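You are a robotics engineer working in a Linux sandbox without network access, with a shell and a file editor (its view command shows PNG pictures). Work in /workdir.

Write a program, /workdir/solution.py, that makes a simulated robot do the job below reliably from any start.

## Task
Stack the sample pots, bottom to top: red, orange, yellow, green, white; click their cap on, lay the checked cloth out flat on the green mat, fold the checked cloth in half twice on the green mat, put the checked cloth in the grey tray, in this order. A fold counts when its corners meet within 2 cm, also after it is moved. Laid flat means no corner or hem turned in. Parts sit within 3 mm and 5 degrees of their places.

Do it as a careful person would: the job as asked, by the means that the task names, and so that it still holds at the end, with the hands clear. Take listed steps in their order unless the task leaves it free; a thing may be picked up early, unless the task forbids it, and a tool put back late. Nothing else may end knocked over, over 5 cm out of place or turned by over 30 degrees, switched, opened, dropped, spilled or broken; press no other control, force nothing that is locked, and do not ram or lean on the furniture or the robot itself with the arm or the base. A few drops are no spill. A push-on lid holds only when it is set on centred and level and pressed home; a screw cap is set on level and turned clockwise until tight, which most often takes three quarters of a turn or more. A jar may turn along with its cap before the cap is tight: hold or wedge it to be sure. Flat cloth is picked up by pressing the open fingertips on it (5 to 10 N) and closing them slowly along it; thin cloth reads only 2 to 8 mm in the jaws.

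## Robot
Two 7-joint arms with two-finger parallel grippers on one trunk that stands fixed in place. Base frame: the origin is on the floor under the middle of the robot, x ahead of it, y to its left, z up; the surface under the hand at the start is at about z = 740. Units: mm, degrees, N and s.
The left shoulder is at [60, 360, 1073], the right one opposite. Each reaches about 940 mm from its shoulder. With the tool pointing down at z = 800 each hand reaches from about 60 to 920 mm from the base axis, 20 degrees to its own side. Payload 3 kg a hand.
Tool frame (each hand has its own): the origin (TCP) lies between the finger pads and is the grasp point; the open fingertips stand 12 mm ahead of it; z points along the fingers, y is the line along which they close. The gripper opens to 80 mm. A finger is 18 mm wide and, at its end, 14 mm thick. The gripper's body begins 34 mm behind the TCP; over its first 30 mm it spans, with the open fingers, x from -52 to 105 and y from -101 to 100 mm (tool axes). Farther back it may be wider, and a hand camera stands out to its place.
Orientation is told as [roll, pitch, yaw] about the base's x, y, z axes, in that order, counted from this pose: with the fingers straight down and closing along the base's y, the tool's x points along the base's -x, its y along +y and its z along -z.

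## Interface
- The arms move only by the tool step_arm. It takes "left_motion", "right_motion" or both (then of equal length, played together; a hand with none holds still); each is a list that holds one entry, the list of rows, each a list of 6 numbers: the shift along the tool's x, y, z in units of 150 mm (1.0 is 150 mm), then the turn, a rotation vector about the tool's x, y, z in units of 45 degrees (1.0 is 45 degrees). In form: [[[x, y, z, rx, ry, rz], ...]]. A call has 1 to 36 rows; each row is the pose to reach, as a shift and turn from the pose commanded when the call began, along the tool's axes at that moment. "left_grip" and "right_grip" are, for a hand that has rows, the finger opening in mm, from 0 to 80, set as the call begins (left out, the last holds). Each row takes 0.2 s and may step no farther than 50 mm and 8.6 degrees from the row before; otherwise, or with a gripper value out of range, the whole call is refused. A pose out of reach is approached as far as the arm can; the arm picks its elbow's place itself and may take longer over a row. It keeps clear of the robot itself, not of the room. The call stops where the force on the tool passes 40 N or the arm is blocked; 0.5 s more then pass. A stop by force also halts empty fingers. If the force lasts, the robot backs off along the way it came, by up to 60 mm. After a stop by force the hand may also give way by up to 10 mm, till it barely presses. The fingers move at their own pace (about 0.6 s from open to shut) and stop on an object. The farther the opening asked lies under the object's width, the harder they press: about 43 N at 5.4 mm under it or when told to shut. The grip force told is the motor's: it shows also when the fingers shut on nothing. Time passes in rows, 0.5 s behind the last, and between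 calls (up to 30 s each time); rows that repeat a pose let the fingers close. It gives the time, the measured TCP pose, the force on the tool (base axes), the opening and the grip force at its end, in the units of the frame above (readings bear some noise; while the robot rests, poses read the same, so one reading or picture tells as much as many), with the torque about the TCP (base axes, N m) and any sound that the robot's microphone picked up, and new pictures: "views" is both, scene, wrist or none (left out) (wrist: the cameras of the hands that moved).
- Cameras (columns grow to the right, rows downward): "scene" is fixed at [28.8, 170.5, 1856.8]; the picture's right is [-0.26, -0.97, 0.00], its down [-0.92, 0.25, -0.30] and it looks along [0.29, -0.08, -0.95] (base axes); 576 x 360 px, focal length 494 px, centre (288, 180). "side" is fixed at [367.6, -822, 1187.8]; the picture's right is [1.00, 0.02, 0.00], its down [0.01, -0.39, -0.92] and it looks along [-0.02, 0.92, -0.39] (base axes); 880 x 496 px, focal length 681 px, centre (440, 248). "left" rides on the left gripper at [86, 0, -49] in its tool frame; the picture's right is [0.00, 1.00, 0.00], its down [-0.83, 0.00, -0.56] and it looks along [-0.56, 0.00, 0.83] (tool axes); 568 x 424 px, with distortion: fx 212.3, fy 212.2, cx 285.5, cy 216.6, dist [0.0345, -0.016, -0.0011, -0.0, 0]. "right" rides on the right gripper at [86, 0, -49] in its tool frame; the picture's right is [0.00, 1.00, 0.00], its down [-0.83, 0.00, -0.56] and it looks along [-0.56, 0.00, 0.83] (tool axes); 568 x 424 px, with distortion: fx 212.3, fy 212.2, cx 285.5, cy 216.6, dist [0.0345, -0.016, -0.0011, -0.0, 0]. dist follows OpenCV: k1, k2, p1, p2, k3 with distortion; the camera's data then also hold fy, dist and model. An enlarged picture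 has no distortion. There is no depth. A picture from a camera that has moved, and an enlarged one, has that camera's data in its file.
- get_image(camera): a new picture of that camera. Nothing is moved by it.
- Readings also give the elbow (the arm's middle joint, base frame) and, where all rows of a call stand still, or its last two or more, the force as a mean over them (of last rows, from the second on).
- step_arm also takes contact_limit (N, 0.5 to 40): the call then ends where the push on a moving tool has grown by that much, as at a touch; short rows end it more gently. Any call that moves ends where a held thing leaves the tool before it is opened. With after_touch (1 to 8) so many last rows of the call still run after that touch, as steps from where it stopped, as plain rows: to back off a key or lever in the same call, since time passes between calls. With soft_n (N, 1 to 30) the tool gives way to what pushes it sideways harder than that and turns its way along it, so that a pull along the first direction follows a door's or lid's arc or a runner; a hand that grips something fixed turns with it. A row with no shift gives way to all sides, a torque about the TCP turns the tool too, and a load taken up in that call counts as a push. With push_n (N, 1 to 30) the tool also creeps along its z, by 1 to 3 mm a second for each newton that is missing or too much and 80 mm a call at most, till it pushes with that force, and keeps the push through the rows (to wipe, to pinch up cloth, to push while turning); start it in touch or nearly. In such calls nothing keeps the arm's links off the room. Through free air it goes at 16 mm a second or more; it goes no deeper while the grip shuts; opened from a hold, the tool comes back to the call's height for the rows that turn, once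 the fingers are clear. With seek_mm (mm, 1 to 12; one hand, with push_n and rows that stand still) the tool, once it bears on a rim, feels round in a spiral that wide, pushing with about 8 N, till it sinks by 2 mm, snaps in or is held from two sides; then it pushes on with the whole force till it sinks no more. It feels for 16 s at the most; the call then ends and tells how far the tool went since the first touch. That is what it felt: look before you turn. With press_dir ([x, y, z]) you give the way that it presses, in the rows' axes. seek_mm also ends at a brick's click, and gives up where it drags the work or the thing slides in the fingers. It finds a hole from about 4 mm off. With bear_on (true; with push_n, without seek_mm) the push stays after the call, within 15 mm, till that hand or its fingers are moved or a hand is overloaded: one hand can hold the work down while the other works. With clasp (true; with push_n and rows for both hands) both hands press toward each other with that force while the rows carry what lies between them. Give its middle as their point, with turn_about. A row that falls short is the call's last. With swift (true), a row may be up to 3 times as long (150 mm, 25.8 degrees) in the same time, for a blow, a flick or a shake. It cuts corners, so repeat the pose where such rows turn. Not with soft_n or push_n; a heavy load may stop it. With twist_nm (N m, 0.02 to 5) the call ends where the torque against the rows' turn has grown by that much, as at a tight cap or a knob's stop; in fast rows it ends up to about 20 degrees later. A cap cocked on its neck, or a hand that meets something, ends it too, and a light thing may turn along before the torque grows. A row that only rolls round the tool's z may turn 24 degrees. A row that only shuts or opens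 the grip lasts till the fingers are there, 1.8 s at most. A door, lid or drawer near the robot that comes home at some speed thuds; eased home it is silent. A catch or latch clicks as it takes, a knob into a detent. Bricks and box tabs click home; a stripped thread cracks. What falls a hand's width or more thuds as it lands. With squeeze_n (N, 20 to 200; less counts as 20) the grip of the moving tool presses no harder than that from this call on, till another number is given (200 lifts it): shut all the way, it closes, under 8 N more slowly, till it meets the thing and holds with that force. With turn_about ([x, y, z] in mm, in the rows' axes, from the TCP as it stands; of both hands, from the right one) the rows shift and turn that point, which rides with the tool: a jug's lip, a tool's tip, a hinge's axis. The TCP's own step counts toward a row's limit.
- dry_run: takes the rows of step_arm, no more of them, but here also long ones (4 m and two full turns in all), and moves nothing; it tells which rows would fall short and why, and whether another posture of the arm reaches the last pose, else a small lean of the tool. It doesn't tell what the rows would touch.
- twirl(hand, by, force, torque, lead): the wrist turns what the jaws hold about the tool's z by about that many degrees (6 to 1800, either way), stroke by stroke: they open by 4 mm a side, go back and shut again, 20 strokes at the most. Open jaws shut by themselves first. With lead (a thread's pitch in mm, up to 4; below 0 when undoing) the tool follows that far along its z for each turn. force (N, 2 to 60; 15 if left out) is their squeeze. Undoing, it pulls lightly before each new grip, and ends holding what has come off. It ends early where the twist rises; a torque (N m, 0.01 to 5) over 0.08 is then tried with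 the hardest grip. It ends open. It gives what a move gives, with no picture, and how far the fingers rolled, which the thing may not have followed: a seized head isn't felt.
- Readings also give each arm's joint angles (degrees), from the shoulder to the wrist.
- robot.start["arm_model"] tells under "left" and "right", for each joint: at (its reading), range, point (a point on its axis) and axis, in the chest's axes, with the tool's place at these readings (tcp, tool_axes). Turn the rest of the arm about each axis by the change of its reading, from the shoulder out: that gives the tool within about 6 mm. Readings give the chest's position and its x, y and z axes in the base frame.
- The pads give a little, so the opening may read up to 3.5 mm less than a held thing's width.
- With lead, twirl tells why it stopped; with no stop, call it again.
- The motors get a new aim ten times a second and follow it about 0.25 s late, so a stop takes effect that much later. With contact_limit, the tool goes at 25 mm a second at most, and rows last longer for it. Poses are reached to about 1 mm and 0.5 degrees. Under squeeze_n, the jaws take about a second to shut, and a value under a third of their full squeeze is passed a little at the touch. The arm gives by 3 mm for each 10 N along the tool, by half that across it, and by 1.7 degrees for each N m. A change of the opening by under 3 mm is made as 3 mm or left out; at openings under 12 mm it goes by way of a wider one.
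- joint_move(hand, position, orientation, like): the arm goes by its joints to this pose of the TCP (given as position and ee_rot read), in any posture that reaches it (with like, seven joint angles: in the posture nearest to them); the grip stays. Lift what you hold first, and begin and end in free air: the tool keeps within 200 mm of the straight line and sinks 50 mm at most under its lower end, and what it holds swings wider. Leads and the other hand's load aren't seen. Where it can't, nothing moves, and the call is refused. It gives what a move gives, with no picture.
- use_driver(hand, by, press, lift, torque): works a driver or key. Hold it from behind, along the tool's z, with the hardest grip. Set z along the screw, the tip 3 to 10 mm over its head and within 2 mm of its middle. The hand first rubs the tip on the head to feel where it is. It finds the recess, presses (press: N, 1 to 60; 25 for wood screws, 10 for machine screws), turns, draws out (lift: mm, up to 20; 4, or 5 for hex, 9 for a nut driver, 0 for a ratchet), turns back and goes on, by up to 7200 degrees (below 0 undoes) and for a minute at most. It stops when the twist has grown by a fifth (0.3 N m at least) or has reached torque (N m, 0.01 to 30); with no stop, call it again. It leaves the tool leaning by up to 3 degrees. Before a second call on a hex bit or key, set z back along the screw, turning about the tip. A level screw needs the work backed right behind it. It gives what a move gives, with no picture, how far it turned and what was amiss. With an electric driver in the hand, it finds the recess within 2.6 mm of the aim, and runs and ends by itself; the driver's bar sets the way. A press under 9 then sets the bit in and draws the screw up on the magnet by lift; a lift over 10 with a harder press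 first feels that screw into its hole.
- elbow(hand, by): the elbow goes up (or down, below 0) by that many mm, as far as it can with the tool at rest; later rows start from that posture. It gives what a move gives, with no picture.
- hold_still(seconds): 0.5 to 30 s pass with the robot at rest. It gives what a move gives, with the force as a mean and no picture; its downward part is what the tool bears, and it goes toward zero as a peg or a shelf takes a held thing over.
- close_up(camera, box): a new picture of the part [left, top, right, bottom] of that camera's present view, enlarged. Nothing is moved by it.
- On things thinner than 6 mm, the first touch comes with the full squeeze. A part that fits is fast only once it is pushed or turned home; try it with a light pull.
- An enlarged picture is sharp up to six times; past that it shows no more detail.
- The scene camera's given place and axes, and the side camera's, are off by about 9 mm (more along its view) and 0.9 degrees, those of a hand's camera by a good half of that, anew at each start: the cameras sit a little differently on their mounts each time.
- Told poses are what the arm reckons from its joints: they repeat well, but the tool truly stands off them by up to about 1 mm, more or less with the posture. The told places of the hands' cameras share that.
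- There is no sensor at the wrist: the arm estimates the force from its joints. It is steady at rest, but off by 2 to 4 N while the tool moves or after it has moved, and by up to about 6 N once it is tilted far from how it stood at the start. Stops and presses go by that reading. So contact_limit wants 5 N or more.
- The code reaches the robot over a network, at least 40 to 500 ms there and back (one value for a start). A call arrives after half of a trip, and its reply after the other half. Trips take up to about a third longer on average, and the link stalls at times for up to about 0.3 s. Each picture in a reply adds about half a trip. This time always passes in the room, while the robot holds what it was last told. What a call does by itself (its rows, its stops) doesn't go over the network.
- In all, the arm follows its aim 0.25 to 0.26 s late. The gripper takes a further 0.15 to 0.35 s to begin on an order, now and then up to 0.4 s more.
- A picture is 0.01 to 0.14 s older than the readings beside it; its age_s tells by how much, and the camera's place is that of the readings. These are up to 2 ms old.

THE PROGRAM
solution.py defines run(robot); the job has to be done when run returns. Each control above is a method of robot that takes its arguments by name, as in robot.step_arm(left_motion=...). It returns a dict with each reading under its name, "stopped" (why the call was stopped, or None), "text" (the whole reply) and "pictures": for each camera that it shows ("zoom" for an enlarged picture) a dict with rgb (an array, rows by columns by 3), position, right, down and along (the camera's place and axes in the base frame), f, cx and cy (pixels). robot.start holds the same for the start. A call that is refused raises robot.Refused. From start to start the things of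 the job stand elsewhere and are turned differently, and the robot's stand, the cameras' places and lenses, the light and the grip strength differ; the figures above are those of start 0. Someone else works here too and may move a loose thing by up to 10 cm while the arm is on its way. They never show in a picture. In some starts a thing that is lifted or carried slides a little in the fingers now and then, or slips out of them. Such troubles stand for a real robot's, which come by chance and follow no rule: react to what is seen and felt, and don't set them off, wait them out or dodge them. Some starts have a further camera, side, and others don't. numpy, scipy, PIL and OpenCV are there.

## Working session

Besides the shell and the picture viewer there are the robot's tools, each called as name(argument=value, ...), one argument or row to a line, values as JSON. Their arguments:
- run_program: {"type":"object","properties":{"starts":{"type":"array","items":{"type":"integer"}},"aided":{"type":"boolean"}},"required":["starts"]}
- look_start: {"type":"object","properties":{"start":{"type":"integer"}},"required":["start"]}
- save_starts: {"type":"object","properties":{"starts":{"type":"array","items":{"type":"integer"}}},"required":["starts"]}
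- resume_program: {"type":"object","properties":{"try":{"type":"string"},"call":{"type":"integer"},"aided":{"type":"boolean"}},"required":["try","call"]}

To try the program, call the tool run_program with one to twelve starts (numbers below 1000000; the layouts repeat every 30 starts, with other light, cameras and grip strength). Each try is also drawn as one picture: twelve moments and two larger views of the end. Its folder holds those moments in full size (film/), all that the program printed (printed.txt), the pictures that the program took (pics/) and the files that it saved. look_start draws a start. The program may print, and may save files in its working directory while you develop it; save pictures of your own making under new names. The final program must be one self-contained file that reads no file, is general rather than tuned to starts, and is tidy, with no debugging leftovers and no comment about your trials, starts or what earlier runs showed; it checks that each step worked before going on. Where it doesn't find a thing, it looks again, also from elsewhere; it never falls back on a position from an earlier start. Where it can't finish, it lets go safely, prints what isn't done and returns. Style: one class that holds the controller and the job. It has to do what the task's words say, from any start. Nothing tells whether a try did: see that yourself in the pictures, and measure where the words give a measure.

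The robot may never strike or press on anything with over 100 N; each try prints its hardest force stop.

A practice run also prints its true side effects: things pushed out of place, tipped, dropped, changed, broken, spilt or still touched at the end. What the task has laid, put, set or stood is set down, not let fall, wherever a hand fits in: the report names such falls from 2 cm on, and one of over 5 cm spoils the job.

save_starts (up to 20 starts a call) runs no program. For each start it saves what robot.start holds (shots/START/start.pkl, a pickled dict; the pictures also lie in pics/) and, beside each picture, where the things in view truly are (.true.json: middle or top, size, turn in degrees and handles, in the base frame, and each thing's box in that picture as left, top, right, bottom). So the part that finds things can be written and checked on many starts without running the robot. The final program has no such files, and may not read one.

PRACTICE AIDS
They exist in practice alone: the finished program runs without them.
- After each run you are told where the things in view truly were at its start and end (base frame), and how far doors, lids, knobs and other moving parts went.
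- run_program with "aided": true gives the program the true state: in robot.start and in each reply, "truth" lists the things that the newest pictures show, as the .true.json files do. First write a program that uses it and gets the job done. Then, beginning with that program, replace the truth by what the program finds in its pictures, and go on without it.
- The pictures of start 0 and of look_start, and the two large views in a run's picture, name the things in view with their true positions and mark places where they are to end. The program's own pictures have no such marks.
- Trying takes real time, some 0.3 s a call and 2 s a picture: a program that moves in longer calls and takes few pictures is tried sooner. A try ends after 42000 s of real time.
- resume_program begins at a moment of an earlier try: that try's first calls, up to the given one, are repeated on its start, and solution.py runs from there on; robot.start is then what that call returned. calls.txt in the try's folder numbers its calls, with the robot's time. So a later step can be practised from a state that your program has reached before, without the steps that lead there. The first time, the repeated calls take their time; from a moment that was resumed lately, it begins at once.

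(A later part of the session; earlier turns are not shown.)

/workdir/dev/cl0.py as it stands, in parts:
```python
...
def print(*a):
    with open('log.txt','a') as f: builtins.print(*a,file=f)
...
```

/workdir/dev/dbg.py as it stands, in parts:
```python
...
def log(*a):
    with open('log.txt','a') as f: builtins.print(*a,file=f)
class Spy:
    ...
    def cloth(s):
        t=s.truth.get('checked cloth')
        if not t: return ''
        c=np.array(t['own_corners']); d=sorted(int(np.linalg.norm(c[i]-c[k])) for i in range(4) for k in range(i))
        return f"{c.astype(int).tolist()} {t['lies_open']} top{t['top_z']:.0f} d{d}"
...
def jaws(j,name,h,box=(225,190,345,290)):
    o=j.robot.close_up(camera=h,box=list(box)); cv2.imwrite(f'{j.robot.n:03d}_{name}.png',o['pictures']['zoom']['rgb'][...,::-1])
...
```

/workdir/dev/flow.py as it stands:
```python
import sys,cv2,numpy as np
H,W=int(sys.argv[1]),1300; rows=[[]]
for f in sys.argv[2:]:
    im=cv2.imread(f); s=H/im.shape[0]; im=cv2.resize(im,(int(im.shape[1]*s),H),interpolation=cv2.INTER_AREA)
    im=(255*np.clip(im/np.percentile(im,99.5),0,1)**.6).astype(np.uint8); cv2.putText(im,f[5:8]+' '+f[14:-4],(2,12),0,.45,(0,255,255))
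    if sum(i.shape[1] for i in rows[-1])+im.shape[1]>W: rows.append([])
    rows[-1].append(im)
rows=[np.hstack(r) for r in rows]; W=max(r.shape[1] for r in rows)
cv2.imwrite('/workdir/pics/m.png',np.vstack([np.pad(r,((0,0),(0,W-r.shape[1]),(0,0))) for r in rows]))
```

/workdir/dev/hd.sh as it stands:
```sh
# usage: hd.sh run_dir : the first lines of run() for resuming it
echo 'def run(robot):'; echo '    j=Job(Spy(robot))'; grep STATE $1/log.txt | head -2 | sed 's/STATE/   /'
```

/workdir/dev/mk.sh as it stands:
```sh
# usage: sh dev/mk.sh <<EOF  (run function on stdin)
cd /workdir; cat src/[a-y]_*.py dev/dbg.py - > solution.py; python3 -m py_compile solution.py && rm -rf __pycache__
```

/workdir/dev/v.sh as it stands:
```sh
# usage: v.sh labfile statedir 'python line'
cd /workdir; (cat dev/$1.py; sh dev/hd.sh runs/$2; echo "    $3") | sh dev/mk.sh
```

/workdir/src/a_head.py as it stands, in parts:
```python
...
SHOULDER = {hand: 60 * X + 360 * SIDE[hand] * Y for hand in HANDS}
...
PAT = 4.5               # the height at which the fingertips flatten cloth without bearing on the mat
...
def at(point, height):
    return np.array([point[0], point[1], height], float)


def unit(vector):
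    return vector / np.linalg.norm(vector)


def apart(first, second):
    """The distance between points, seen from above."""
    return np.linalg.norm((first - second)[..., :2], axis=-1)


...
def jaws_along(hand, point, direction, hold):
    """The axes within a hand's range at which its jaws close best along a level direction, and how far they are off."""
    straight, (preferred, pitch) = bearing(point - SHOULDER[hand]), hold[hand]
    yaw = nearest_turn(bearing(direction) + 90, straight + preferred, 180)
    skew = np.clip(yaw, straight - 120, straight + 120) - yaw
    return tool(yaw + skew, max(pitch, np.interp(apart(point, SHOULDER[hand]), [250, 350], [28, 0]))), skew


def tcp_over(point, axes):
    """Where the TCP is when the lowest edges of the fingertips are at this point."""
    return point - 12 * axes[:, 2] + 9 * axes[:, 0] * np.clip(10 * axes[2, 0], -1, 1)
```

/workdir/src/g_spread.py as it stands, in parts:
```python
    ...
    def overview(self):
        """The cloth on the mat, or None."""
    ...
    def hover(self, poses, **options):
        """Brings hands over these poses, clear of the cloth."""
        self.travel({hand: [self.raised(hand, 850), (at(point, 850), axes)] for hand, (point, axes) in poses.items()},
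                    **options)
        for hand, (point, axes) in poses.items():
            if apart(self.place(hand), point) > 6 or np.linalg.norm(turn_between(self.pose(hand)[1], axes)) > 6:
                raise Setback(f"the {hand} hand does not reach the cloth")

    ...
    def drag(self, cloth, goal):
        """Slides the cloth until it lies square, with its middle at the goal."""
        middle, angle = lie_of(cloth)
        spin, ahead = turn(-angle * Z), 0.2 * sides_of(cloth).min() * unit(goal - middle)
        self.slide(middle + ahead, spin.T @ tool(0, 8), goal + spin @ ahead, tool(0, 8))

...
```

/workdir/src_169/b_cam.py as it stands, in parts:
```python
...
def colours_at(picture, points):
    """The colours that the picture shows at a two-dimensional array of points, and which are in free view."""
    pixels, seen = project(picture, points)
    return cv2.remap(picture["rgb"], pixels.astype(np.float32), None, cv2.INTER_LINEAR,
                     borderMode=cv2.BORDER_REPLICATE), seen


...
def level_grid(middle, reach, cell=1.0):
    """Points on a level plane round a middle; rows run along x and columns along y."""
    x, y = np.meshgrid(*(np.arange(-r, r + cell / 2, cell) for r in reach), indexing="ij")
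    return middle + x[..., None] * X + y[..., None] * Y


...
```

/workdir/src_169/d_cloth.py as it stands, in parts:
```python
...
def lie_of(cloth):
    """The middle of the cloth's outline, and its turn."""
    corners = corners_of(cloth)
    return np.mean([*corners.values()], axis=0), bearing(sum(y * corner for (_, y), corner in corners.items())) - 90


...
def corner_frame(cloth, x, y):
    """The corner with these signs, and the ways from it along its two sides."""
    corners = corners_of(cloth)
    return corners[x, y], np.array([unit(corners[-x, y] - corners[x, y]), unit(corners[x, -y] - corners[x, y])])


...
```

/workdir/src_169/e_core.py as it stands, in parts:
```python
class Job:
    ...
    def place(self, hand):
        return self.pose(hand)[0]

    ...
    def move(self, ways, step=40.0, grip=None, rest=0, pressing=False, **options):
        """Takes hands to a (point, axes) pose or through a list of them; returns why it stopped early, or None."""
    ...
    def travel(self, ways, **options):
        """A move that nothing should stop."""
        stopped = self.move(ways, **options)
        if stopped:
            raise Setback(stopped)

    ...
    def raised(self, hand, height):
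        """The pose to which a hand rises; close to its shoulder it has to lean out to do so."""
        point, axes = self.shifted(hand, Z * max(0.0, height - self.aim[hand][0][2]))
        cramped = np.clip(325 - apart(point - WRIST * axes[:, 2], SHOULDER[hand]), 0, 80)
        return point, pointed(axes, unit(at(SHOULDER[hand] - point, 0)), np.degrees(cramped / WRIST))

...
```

```bash
cd /workdir && cat > dev/lab_4.py <<'EOF'
def seen_tip(cloth,side,plus=2):
    corner,sides=corner_frame(cloth,-1,side); out=-unit(sides.sum(0))
    line=cloth[np.abs((cloth-corner)@np.cross(Z,out))<4]
    return corner+(((line-corner)@out).max()+plus)*out,out
def state(j,tag):
    c=j.overview(); corner,sides=corner_frame(c,-1,1); t=np.array(j.robot.truth['checked cloth']['own_corners']); t=t[apart(t,corner).argmin()]
    log('R',tag,'node',t,'short',round((t-corner)@unit(sides.sum(0))-4),'dent',round(apart(c,corner).min(),1))
    g=level_grid(corner+25*sides.sum(0),(60,60),.5); cv2.imwrite(f'{j.robot.n:03d}_{tag}.png',colours_at(j.view,g)[0][::-1,::-1,::-1])
    return c
def unc(j,tag,plus=2,opens=(26,20,13,32),depth=None,stroke=True,pitch=0):
    tip,outward=seen_tip(j.c,1,plus)
    axes=jaws_along("left",tip,outward,{"left":(0,pitch)})[0]
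    def pose(inset,height): return tcp_over(tip-inset*outward+height*Z,axes),axes
    j.hover({"left":pose(100,0)},grip=32,squeeze_n=200) 
    if stroke:
        j.travel({'left':pose(100,16)}); j.move({"left":[pose(95,6),pose(24,6),pose(24,PAT)]},step=7)
    else:
        j.travel({'left':pose(8,26)}); j.move({"left":[pose(24,PAT)]},step=5)
    j.move({"left":pose(24,-5)},step=0.7,contact_limit=5,pressing=True); jaws(j,'p','left',(205,200,365,330))
    height=j.place("left")[2]-pose(24,0)[0][2]-(depth or np.interp(apart(tip, SHOULDER["left"]), [270, 400], [1, 1.5])); s=[]
    for o in opens:
        r=j.move({"left":pose(40-o/2,height)},grip=o,pressing=True)
        m=re.search(r'limit at (\d+)',r or ''); s.append('F'+m.group(1) if m else '%.0f'%j.state['left_force'][2])
        if o in(13,opens[-1]): jaws(j,f'r{o}','left',(205,200,365,330))
    j.move({"left":j.raised('left',850)}); log('R',tag,tip,*s); j.c=state(j,tag)
def away(j,by):
    j.drag(j.c,lie_of(j.c)[0]+at(by,0)); j.c=state(j,'dragged')
EOF
sh dev/v.sh lab_4 173_start288 "j.c=state(j,'start'); unc(j,'a'); unc(j,'b')"; python3 dev/mock.py "j,c=job('173_start288',245); print(seen_tip(c,1),near_tip(c,1))"
```

```text
cloth 1.016 [421 406 356 357] 0.995 [11, 5, 4] 
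(array([302.3, 464.2, 740. ]), array([-0.7,  0.7, -0. ])) (array([292.4, 472.9, 740. ]), array([-0.7,  0.7, -0. ]))
```

resume_program(
  try="173_start288",
  call=245,
  aided=true,
)

```text
start 288: the program ran to its end; ended at 496 s after 33 calls; force stops 0; side effects: none; picture: runs/179_start288/film.png
truly, at the start (base frame, mm): red sample pot middle [409.0, -18.0, 760.0], turned -89.0 degrees; orange sample pot middle [302.0, -277.0, 760.0], turned -150.0 degrees; yellow sample pot middle [396.0, -226.0, 760.0], turned 165.0 degrees; green sample pot middle [368.0, -137.0, 760.0], turned -38.0 degrees; white sample pot middle [307.0, -9.0, 760.0], turned -45.0 degrees; black pot cap middle [274.0, -120.0, 748.0], turned 140.0 degrees; checked cloth middle [413.0, 290.0, 766.0], its own corners [[378.0, 261.0, 741.0], [457.0, 185.0, 741.0], [371.0, 227.0, 756.0], [360.0, 468.0, 741.0]], 18% lying open; green mat top [498.0, 295.0, 740.0], turned -90.0 degrees; grey tray top [573.0, -145.0, 744.0], turned -90.0 degrees; grey tray middle [573.0, -145.0, 755.0], turned -90.0 degrees; yellow t-shirt middle [391.0, 745.0, 770.0], its own corners (two of the hem, then the upper outer ends) [[314.0, 766.0, 742.0], [380.0, 716.0, 744.0], [379.0, 659.0, 741.0], [336.0, 834.0, 741.0]], the middle of its top edge [490.0, 720.0, 749.0], 17% lying open
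truly, at the end (base frame, mm): red sample pot middle [754.0, -214.0, 760.0], turned -139.0 degrees; orange sample pot middle [754.0, -215.0, 794.0], turned 160.0 degrees; yellow sample pot middle [755.0, -214.0, 828.0], turned 116.0 degrees; green sample pot middle [755.0, -214.0, 862.0], turned -88.0 degrees; white sample pot middle [754.0, -215.0, 896.0], turned -94.0 degrees; black pot cap middle [754.0, -215.0, 919.0], turned 90.0 degrees; checked cloth middle [477.0, 270.0, 741.0], its own corners [[650.0, 476.0, 746.0], [300.0, 467.0, 746.0], [302.0, 70.0, 744.0], [653.0, 65.0, 747.0]], 100% lying open; green mat top [498.0, 295.0, 740.0], turned -90.0 degrees; grey tray top [573.0, -145.0, 744.0], turned -90.0 degrees; grey tray middle [573.0, -145.0, 755.0], turned -90.0 degrees
```

```bash
cd /workdir && cat > dev/c3.sh <<'EOF'
cd /workdir; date; d=$(ls -d runs/* | tail -1); grep "^R" $d/log.txt | cut -c3-260; python3 dev/flow.py 200 $d/0*.png
EOF
sh dev/c3.sh
```

```text
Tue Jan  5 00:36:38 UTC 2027
start node [309. 458. 749.] short 15 dent 12.2
a [302.1 464.1 740. ] 2 2 4 3
a node [302. 466. 748.] short 4 dent 4.1
b [297.8 470.7 740. ] 3 4 3 3
b node [300. 467. 746.] short 2 dent 4.4
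```

View /workdir/pics/m.png

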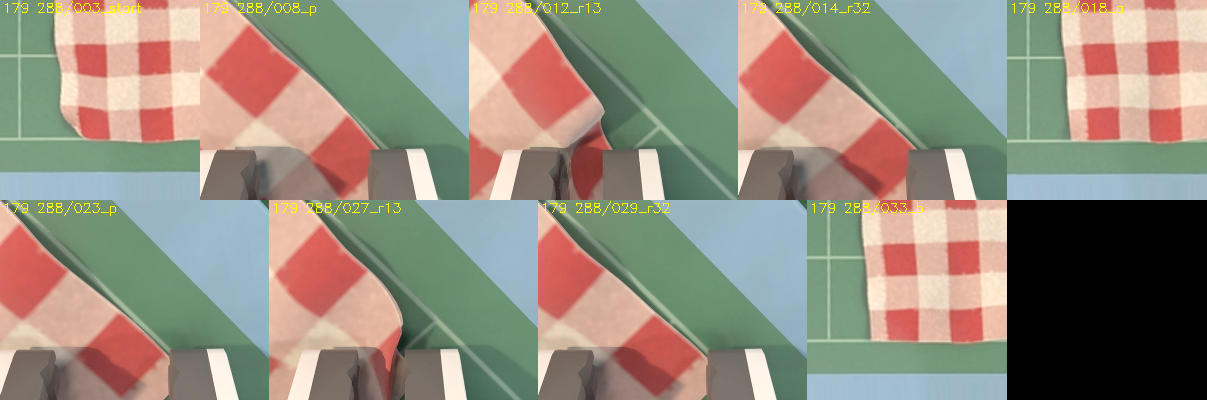

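```bash
cd /workdir && cat > dev/par.py <<'EOF'
import glob,re,numpy as np,sys
rows=[]
for f in sorted(sum([glob.glob(f'runs/{k}*/log.txt') for k in sys.argv[1:]],[])):
    last=None; r=None; st=None
    for l in open(f):
        if l.startswith('#'): n=l.split()[0]
        m=re.search(r'(\[\[.*\]\])',l) if l.startswith(('cloth','intray')) else None
        if m:
            last=np.array(eval(m.group(1)))
            if st=='f1':
                st=None; q=last[o]; r['s']+=f' f1 z{q[:,2]-740} d {np.linalg.norm(q[0]-q[2]):2.0f} {np.linalg.norm(q[1]-q[3]):2.0f}'
            if st=='f2':
                st=None; q=last[o]; m3=np.linalg.norm(q[:,None]-q,axis=-1).max(); m2=np.linalg.norm((q[:,None]-q)[...,:2],axis=-1).max()
                r['s']+=f' f2 z{q[:,2]-740} m {m2:.0f} {m3:.0f}'
        if l.startswith('DO fold_first') and last is not None:
            mid=last.mean(0); o=[int(np.argmax((last-mid)[:,:2]@s)) for s in ((-1,1),(1,1),(-1,-1),(1,-1))]
            r=dict(o=o,s=f'{f[5:17]}{n} {o} flat{last[o,2]-740}'); rows.append(r); st='f1'
        if r and l.startswith('DO fold_second'): st='f2'
        if r and st=='f2' and re.match(r'jaws [\d.]+ ',l): r['s']+=' '+l.strip()
        if r and st=='f1' and 0: pass
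        if r and l.startswith(('jaws CREEP','jaws AJAR')): r['s']+=' '+l.split()[1][0]+l.split()[2]
        if r and l.startswith('DONE'):
            q=last[o]; m3=np.linalg.norm(q[:,None]-q,axis=-1).max(); m2=np.linalg.norm((q[:,None]-q)[...,:2],axis=-1).max()
            r['s']+=f'  END {m2:.0f} {m3:.0f}'
for r in sorted(rows,key=lambda r:(r['o'][0]%2,r['o'])): print(r['s'])
EOF
python3 dev/par.py 156 16 173
```

```text
156_start245#650 [0, 1, 3, 2] flat[9 3 1 5] f1 z[19  3 10  1] d 11 13 jaws 5.4 4.4 f2 z[16  8  8  1] m 55 57
156_start250#508 [0, 1, 3, 2] flat[3 5 7 1] f1 z[14  9  4  9] d 12  4 jaws 5.2 3.3 f2 z[23  3 10  2] m 13 24  END 13 20
173_start276#482 [0, 1, 3, 2] flat[3 1 2 5] f1 z[11  3  4  1] d 11  7 C1.0 A9 jaws 5.6 2.0 f2 z[20  1  7  7] m 18 21
173_start276#819 [0, 1, 3, 2] flat[5 2 1 1] f1 z[17  6  5  1] d 13 12 C0 A9 jaws 5.2 2.4 f2 z[21  1 18  4] m 18 25  END 17 21
173_start288#659 [0, 1, 3, 2] flat[5 1 1 1] f1 z[17  6  4  5] d 14 11 C1.0 A14 jaws 4.8 3.1 f2 z[23  5 10  1] m 40 45
156_start244#665 [2, 3, 1, 0] flat[1 6 5 2] f1 z[7 8 2 1] d  7 12 jaws 6.6 4.2 f2 z[15  1  9  4] m 21 23
156_start246#470 [2, 3, 1, 0] flat[1 1 1 9] f1 z[11  3  8  1] d  5  8 jaws 5.1 3.9 f2 z[18  8 16 13] m 11 12  END 8 9
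156_start248#264 [2, 3, 1, 0] flat[ 2 10  1  3] f1 z[ 8 12  8  1] d  5 13 jaws 5.0 3.4 f2 z[10  1 13  2] m 16 18  END 13 16
156_start249#392 [2, 3, 1, 0] flat[ 1 14  1  4] f1 z[12 16  9  2] d  5 17 jaws 5.5 2.0 f2 z[16  1 13  2] m 31 33
156_start251#451 [2, 3, 1, 0] flat[1 6 1 5] f1 z[7 8 6 1] d  8  9 f2 z[1 1 8 1] m 152 152
156_start253#345 [2, 3, 1, 0] flat[ 1 10  5  1] f1 z[ 9 12  4  1] d  7 16 jaws 5.0 4.0 f2 z[15  1 10  2] m 14 16  END 13 15
156_start254#402 [2, 3, 1, 0] flat[5 6 1 1] f1 z[13  8  4  1] d 10 10 f2 z[ 7  1  3 22] m 140 140
156_start255#422 [2, 3, 1, 0] flat[2 2 2 3] f1 z[13  5  4  1] d 10 14 jaws 5.2 3.8 f2 z[22  8 18 11] m 18 19  END 17 18
169_start256#397 [2, 3, 1, 0] flat[5 9 5 1] f1 z[12 11  4  1] d  9 16 jaws 4.3 4.1 f2 z[16  1  8  3] m 15 18  END 11 15
169_start257#283 [2, 3, 1, 0] flat[1 1 1 3] f1 z[8 4 6 1] d  5  5 jaws 4.3 3.6 f2 z[13  3 12  6] m 11 13  END 9 11
169_start270#294 [2, 3, 1, 0] flat[1 5 5 5] f1 z[10  6  3  1] d  8  6 f2 z[1 2 1 1] m 123 123
169_start273#478 [2, 3, 1, 0] flat[ 2 15  1  2] f1 z[ 9 16  9  1] d  3 20 jaws 5.5 1.9 f2 z[18  1 21  2] m 20 28
169_start278#255 [2, 3, 1, 0] flat[ 7  1 13  1] f1 z[8 6 1 1] d  9 10
173_start280#837 [2, 3, 1, 0] flat[4 7 4 1] f1 z[10 10  2  5] d  8  8 C1.0 A9 jaws 5.1 2.7
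173_start281#355 [2, 3, 1, 0] flat[2 7 5 1] f1 z[ 9 10  3  6] d  8  7 C1.0 A14 jaws 4.0 2.0 f2 z[15  1  8  2] m 26 27
173_start283#998 [2, 3, 1, 0] flat[1 8 4 1]
173_start284#706 [2, 3, 1, 0] flat[7 3 5 1] f1 z[18  6  6  7] d 12 10 C1.0 A9 jaws 4.8 2.2 f2 z[28  6 15  6] m 21 30
173_start285#357 [2, 3, 1, 0] flat[3 1 1 1] f1 z[15  3  4  1] d 11  4 C0 A9 jaws 5.1 3.8 f2 z[16  1  7  3] m 20 22  END 16 17
173_start285#710 [2, 3, 1, 0] flat[1 1 1 1] f1 z[8 3 6 1] d  7  7 C1.0 A14 jaws 5.4 3.5 f2 z[10  7 14  5] m 20 21  END 16 16
173_start287#282 [2, 3, 1, 0] flat[2 2 5 3] f1 z[15  4  4  1] d 12  7 C1.0 A9 jaws 4.5 3.5 f2 z[19  1  9  4] m 16 19  END 15 16
173_start287#608 [2, 3, 1, 0] flat[1 2 6 3] f1 z[14  4  5  1] d 10  5
173_start288#967 [2, 3, 1, 0] flat[1 1 1 4]
173_start289#695 [2, 3, 1, 0] flat[2 1 6 1] f1 z[10  3  1  6] d 12 16 C1.0 A9 f2 z[1 1 1 6] m 176 176
156_start252#506 [1, 0, 2, 3] flat[3 5 5 9] f1 z[ 5 14  3  1] d  5 13 f2 z[3 7 1 1] m 100 100
169_start258#324 [1, 0, 2, 3] flat[5 4 2 1] f1 z[7 9 1 7] d  9  4 jaws 5.0 4.7 f2 z[13  1  4  4] m 13 13  END 10 14
173_start282#599 [1, 0, 2, 3] flat[5 1 4 1] f1 z[7 8 1 4] d  9  5
173_start288#307 [1, 0, 2, 3] flat[8 6 1 1] f1 z[10 14  1  8] d 12  7 C1.0 A9 jaws 4.7 3.3 f2 z[16  1  5  3] m 12 19  END 10 16
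156_start244#317 [3, 2, 0, 1] flat[ 7 10  2  1] f1 z[ 8 15  1 10] d  8  9 f2 z[1 2 1 1] m 68 68
156_start247#336 [3, 2, 0, 1] flat[2 6 1 9] f1 z[ 3 14  1  1] d  2 13 f2 z[1 3 9 1] m 89 89
169_start259#517 [3, 2, 0, 1] flat[5 8 1 3] f1 z[ 8 15  1  5] d  7 11 jaws 4.8 3.6 f2 z[15  1  8  1] m 9 15  END 6 14
169_start271#277 [3, 2, 0, 1] flat[7 4 1 4] f1 z[ 9 14  1  6] d 11  9 jaws 4.3 3.8 f2 z[16  1  6  2] m 12 16  END 12 21
169_start272#543 [3, 2, 0, 1] flat[7 3 4 1] f1 z[10  7  2  2] d 13  6 jaws 4.3 3.6 f2 z[13  1  3  2] m 49 49
169_start274#347 [3, 2, 0, 1] flat[1 4 1 4] f1 z[ 3 10  1  2] d  5 10 jaws 5.6 4.3 f2 z[8 1 6 6] m 13 14  END 13 13
169_start275#620 [3, 2, 0, 1] flat[8 5 1 1] f1 z[16  5  3  2] d 17  3 jaws 3.6 4.0
169_start277#325 [3, 2, 0, 1] flat[8 1 1 5] f1 z[11 10  4  3] d  9  8 jaws 4.3 3.4 f2 z[18  1 13  8] m 15 18  END 12 19
169_start278#499 [3, 2, 0, 1] flat[3 6 2 1] f1 z[5 9 4 7] d  2  3 jaws 5.2 3.8 f2 z[12  1  7  1] m 12 13  END 9 13
173_start279#490 [3, 2, 0, 1] flat[2 3 1 5] f1 z[ 5 13  5  3] d  4 10 C0 A14 jaws 4.7 3.5 f2 z[11  1 10  7] m 14 16  END 10 13
173_start279#848 [3, 2, 0, 1] flat[4 2 1 4] f1 z[ 5 12  5  6] d  6 10 C1.0 A9 jaws 5.5 3.9 f2 z[14  1 12  8] m 11 16  END 9 13
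173_start280#494 [3, 2, 0, 1] flat[6 8 1 1] f1 z[ 7 17  1  4] d  7 14 C1.0 A9 jaws 4.0 4.4 f2 z[8 1 2 3] m 45 45
173_start281#664 [3, 2, 0, 1] flat[1 1 5 2] f1 z[ 5 12  4  3] d  7 10 C1.0 A9 f2 z[1 1 1 2] m 82 82
173_start282#894 [3, 2, 0, 1] flat[2 2 1 7] f1 z[4 8 1 1] d  8  8 C1.0 A9 jaws 4.6 3.2 f2 z[6 1 3 7] m 52 52
173_start283#288 [3, 2, 0, 1] flat[3 9 1 1] f1 z[ 5 15  1 10] d  6  9 C1.0 A14 jaws 4.4 3.8 f2 z[10  1  4  1] m 12 12  END 9 11
173_start283#594 [3, 2, 0, 1] flat[3 5 1 1] f1 z[ 5 11  1 12] d  7  7 C1.0 A14 jaws 5.0 3.1 f2 z[10  1  5  1] m 12 13  END 11 13
173_start286#680 [3, 2, 0, 1] flat[4 4 5 1] f1 z[ 8 11  1  4] d  8  8 C1.0 A9 jaws 6.5 4.2 f2 z[19  1  6  2] m 11 19  END 9 17
173_start289#285 [3, 2, 0, 1] flat[12  2  9  4] f1 z[16  2  1  1] d 21  4 C1.0 A14 jaws 4.5 3.5 f2 z[19  1  4  3] m 16 22  END 11 16
```

```bash
cd /workdir && sed -i 's/if o in(13,opens\[-1\]): jaws/if o==min(opens): jaws/; s/; jaws(j,.p.,.left.,(205,200,365,330))//' dev/lab_4.py && sh dev/v.sh lab_4 173_start288 "j.c=state(j,'start'); unc(j,'a',opens=()); unc(j,'b'); unc(j,'c',depth=1.8); unc(j,'d',plus=0,depth=1.8); unc(j,'e',plus=5,depth=1.8)"
```

```text
(no output)
```

resume_program(
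  try="173_start288",
  call=245,
  aided=true,
)

```text
start 288: the program ran to its end; ended at 555 s after 63 calls; force stops 1, the hardest at 54 N; side effects: none; picture: runs/180_start288/film.png
truly, at the start (base frame, mm): red sample pot middle [409.0, -18.0, 760.0], turned -89.0 degrees; orange sample pot middle [302.0, -277.0, 760.0], turned -150.0 degrees; yellow sample pot middle [396.0, -226.0, 760.0], turned 165.0 degrees; green sample pot middle [368.0, -137.0, 760.0], turned -38.0 degrees; white sample pot middle [307.0, -9.0, 760.0], turned -45.0 degrees; black pot cap middle [274.0, -120.0, 748.0], turned 140.0 degrees; checked cloth middle [413.0, 290.0, 766.0], its own corners [[378.0, 261.0, 741.0], [457.0, 185.0, 741.0], [371.0, 227.0, 756.0], [360.0, 468.0, 741.0]], 18% lying open; green mat top [498.0, 295.0, 740.0], turned -90.0 degrees; grey tray top [573.0, -145.0, 744.0], turned -90.0 degrees; grey tray middle [573.0, -145.0, 755.0], turned -90.0 degrees; yellow t-shirt middle [391.0, 745.0, 770.0], its own corners (two of the hem, then the upper outer ends) [[314.0, 766.0, 742.0], [380.0, 716.0, 744.0], [379.0, 659.0, 741.0], [336.0, 834.0, 741.0]], the middle of its top edge [490.0, 720.0, 749.0], 17% lying open
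truly, at the end (base frame, mm): red sample pot middle [754.0, -214.0, 760.0], turned -139.0 degrees; orange sample pot middle [754.0, -215.0, 794.0], turned 160.0 degrees; yellow sample pot middle [755.0, -214.0, 828.0], turned 116.0 degrees; green sample pot middle [755.0, -214.0, 862.0], turned -88.0 degrees; white sample pot middle [754.0, -215.0, 896.0], turned -94.0 degrees; black pot cap middle [754.0, -215.0, 919.0], turned 90.0 degrees; checked cloth middle [472.0, 272.0, 741.0], its own corners [[644.0, 480.0, 746.0], [295.0, 467.0, 744.0], [301.0, 67.0, 744.0], [653.0, 71.0, 747.0]], 99% lying open; green mat top [498.0, 295.0, 740.0], turned -90.0 degrees; grey tray top [573.0, -145.0, 744.0], turned -90.0 degrees; grey tray middle [573.0, -145.0, 755.0], turned -90.0 degrees
```

```bash
cd /workdir && sh dev/c3.sh
```

```text
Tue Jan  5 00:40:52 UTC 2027
start node [309. 458. 749.] short 15 dent 12.1
a [302.3 464.3 740. ]
a node [303. 466. 749.] short 5 dent 4.6
b [297.4 469.2 740. ] 1 2 13 2
b node [302. 469. 745.] short 5 dent 7.4
c [297.1 469.9 740. ] 16 -0 F54 5
c node [298. 468. 744.] short 7 dent 9.8
d [296.7 468.8 740. ] 5 -0 -1 1
d node [295. 469. 745.] short 5 dent 7.2
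e [289.3 473.4 740. ] 13 1 3 3
e node [295. 467. 744.] short 6 dent 8.5
```

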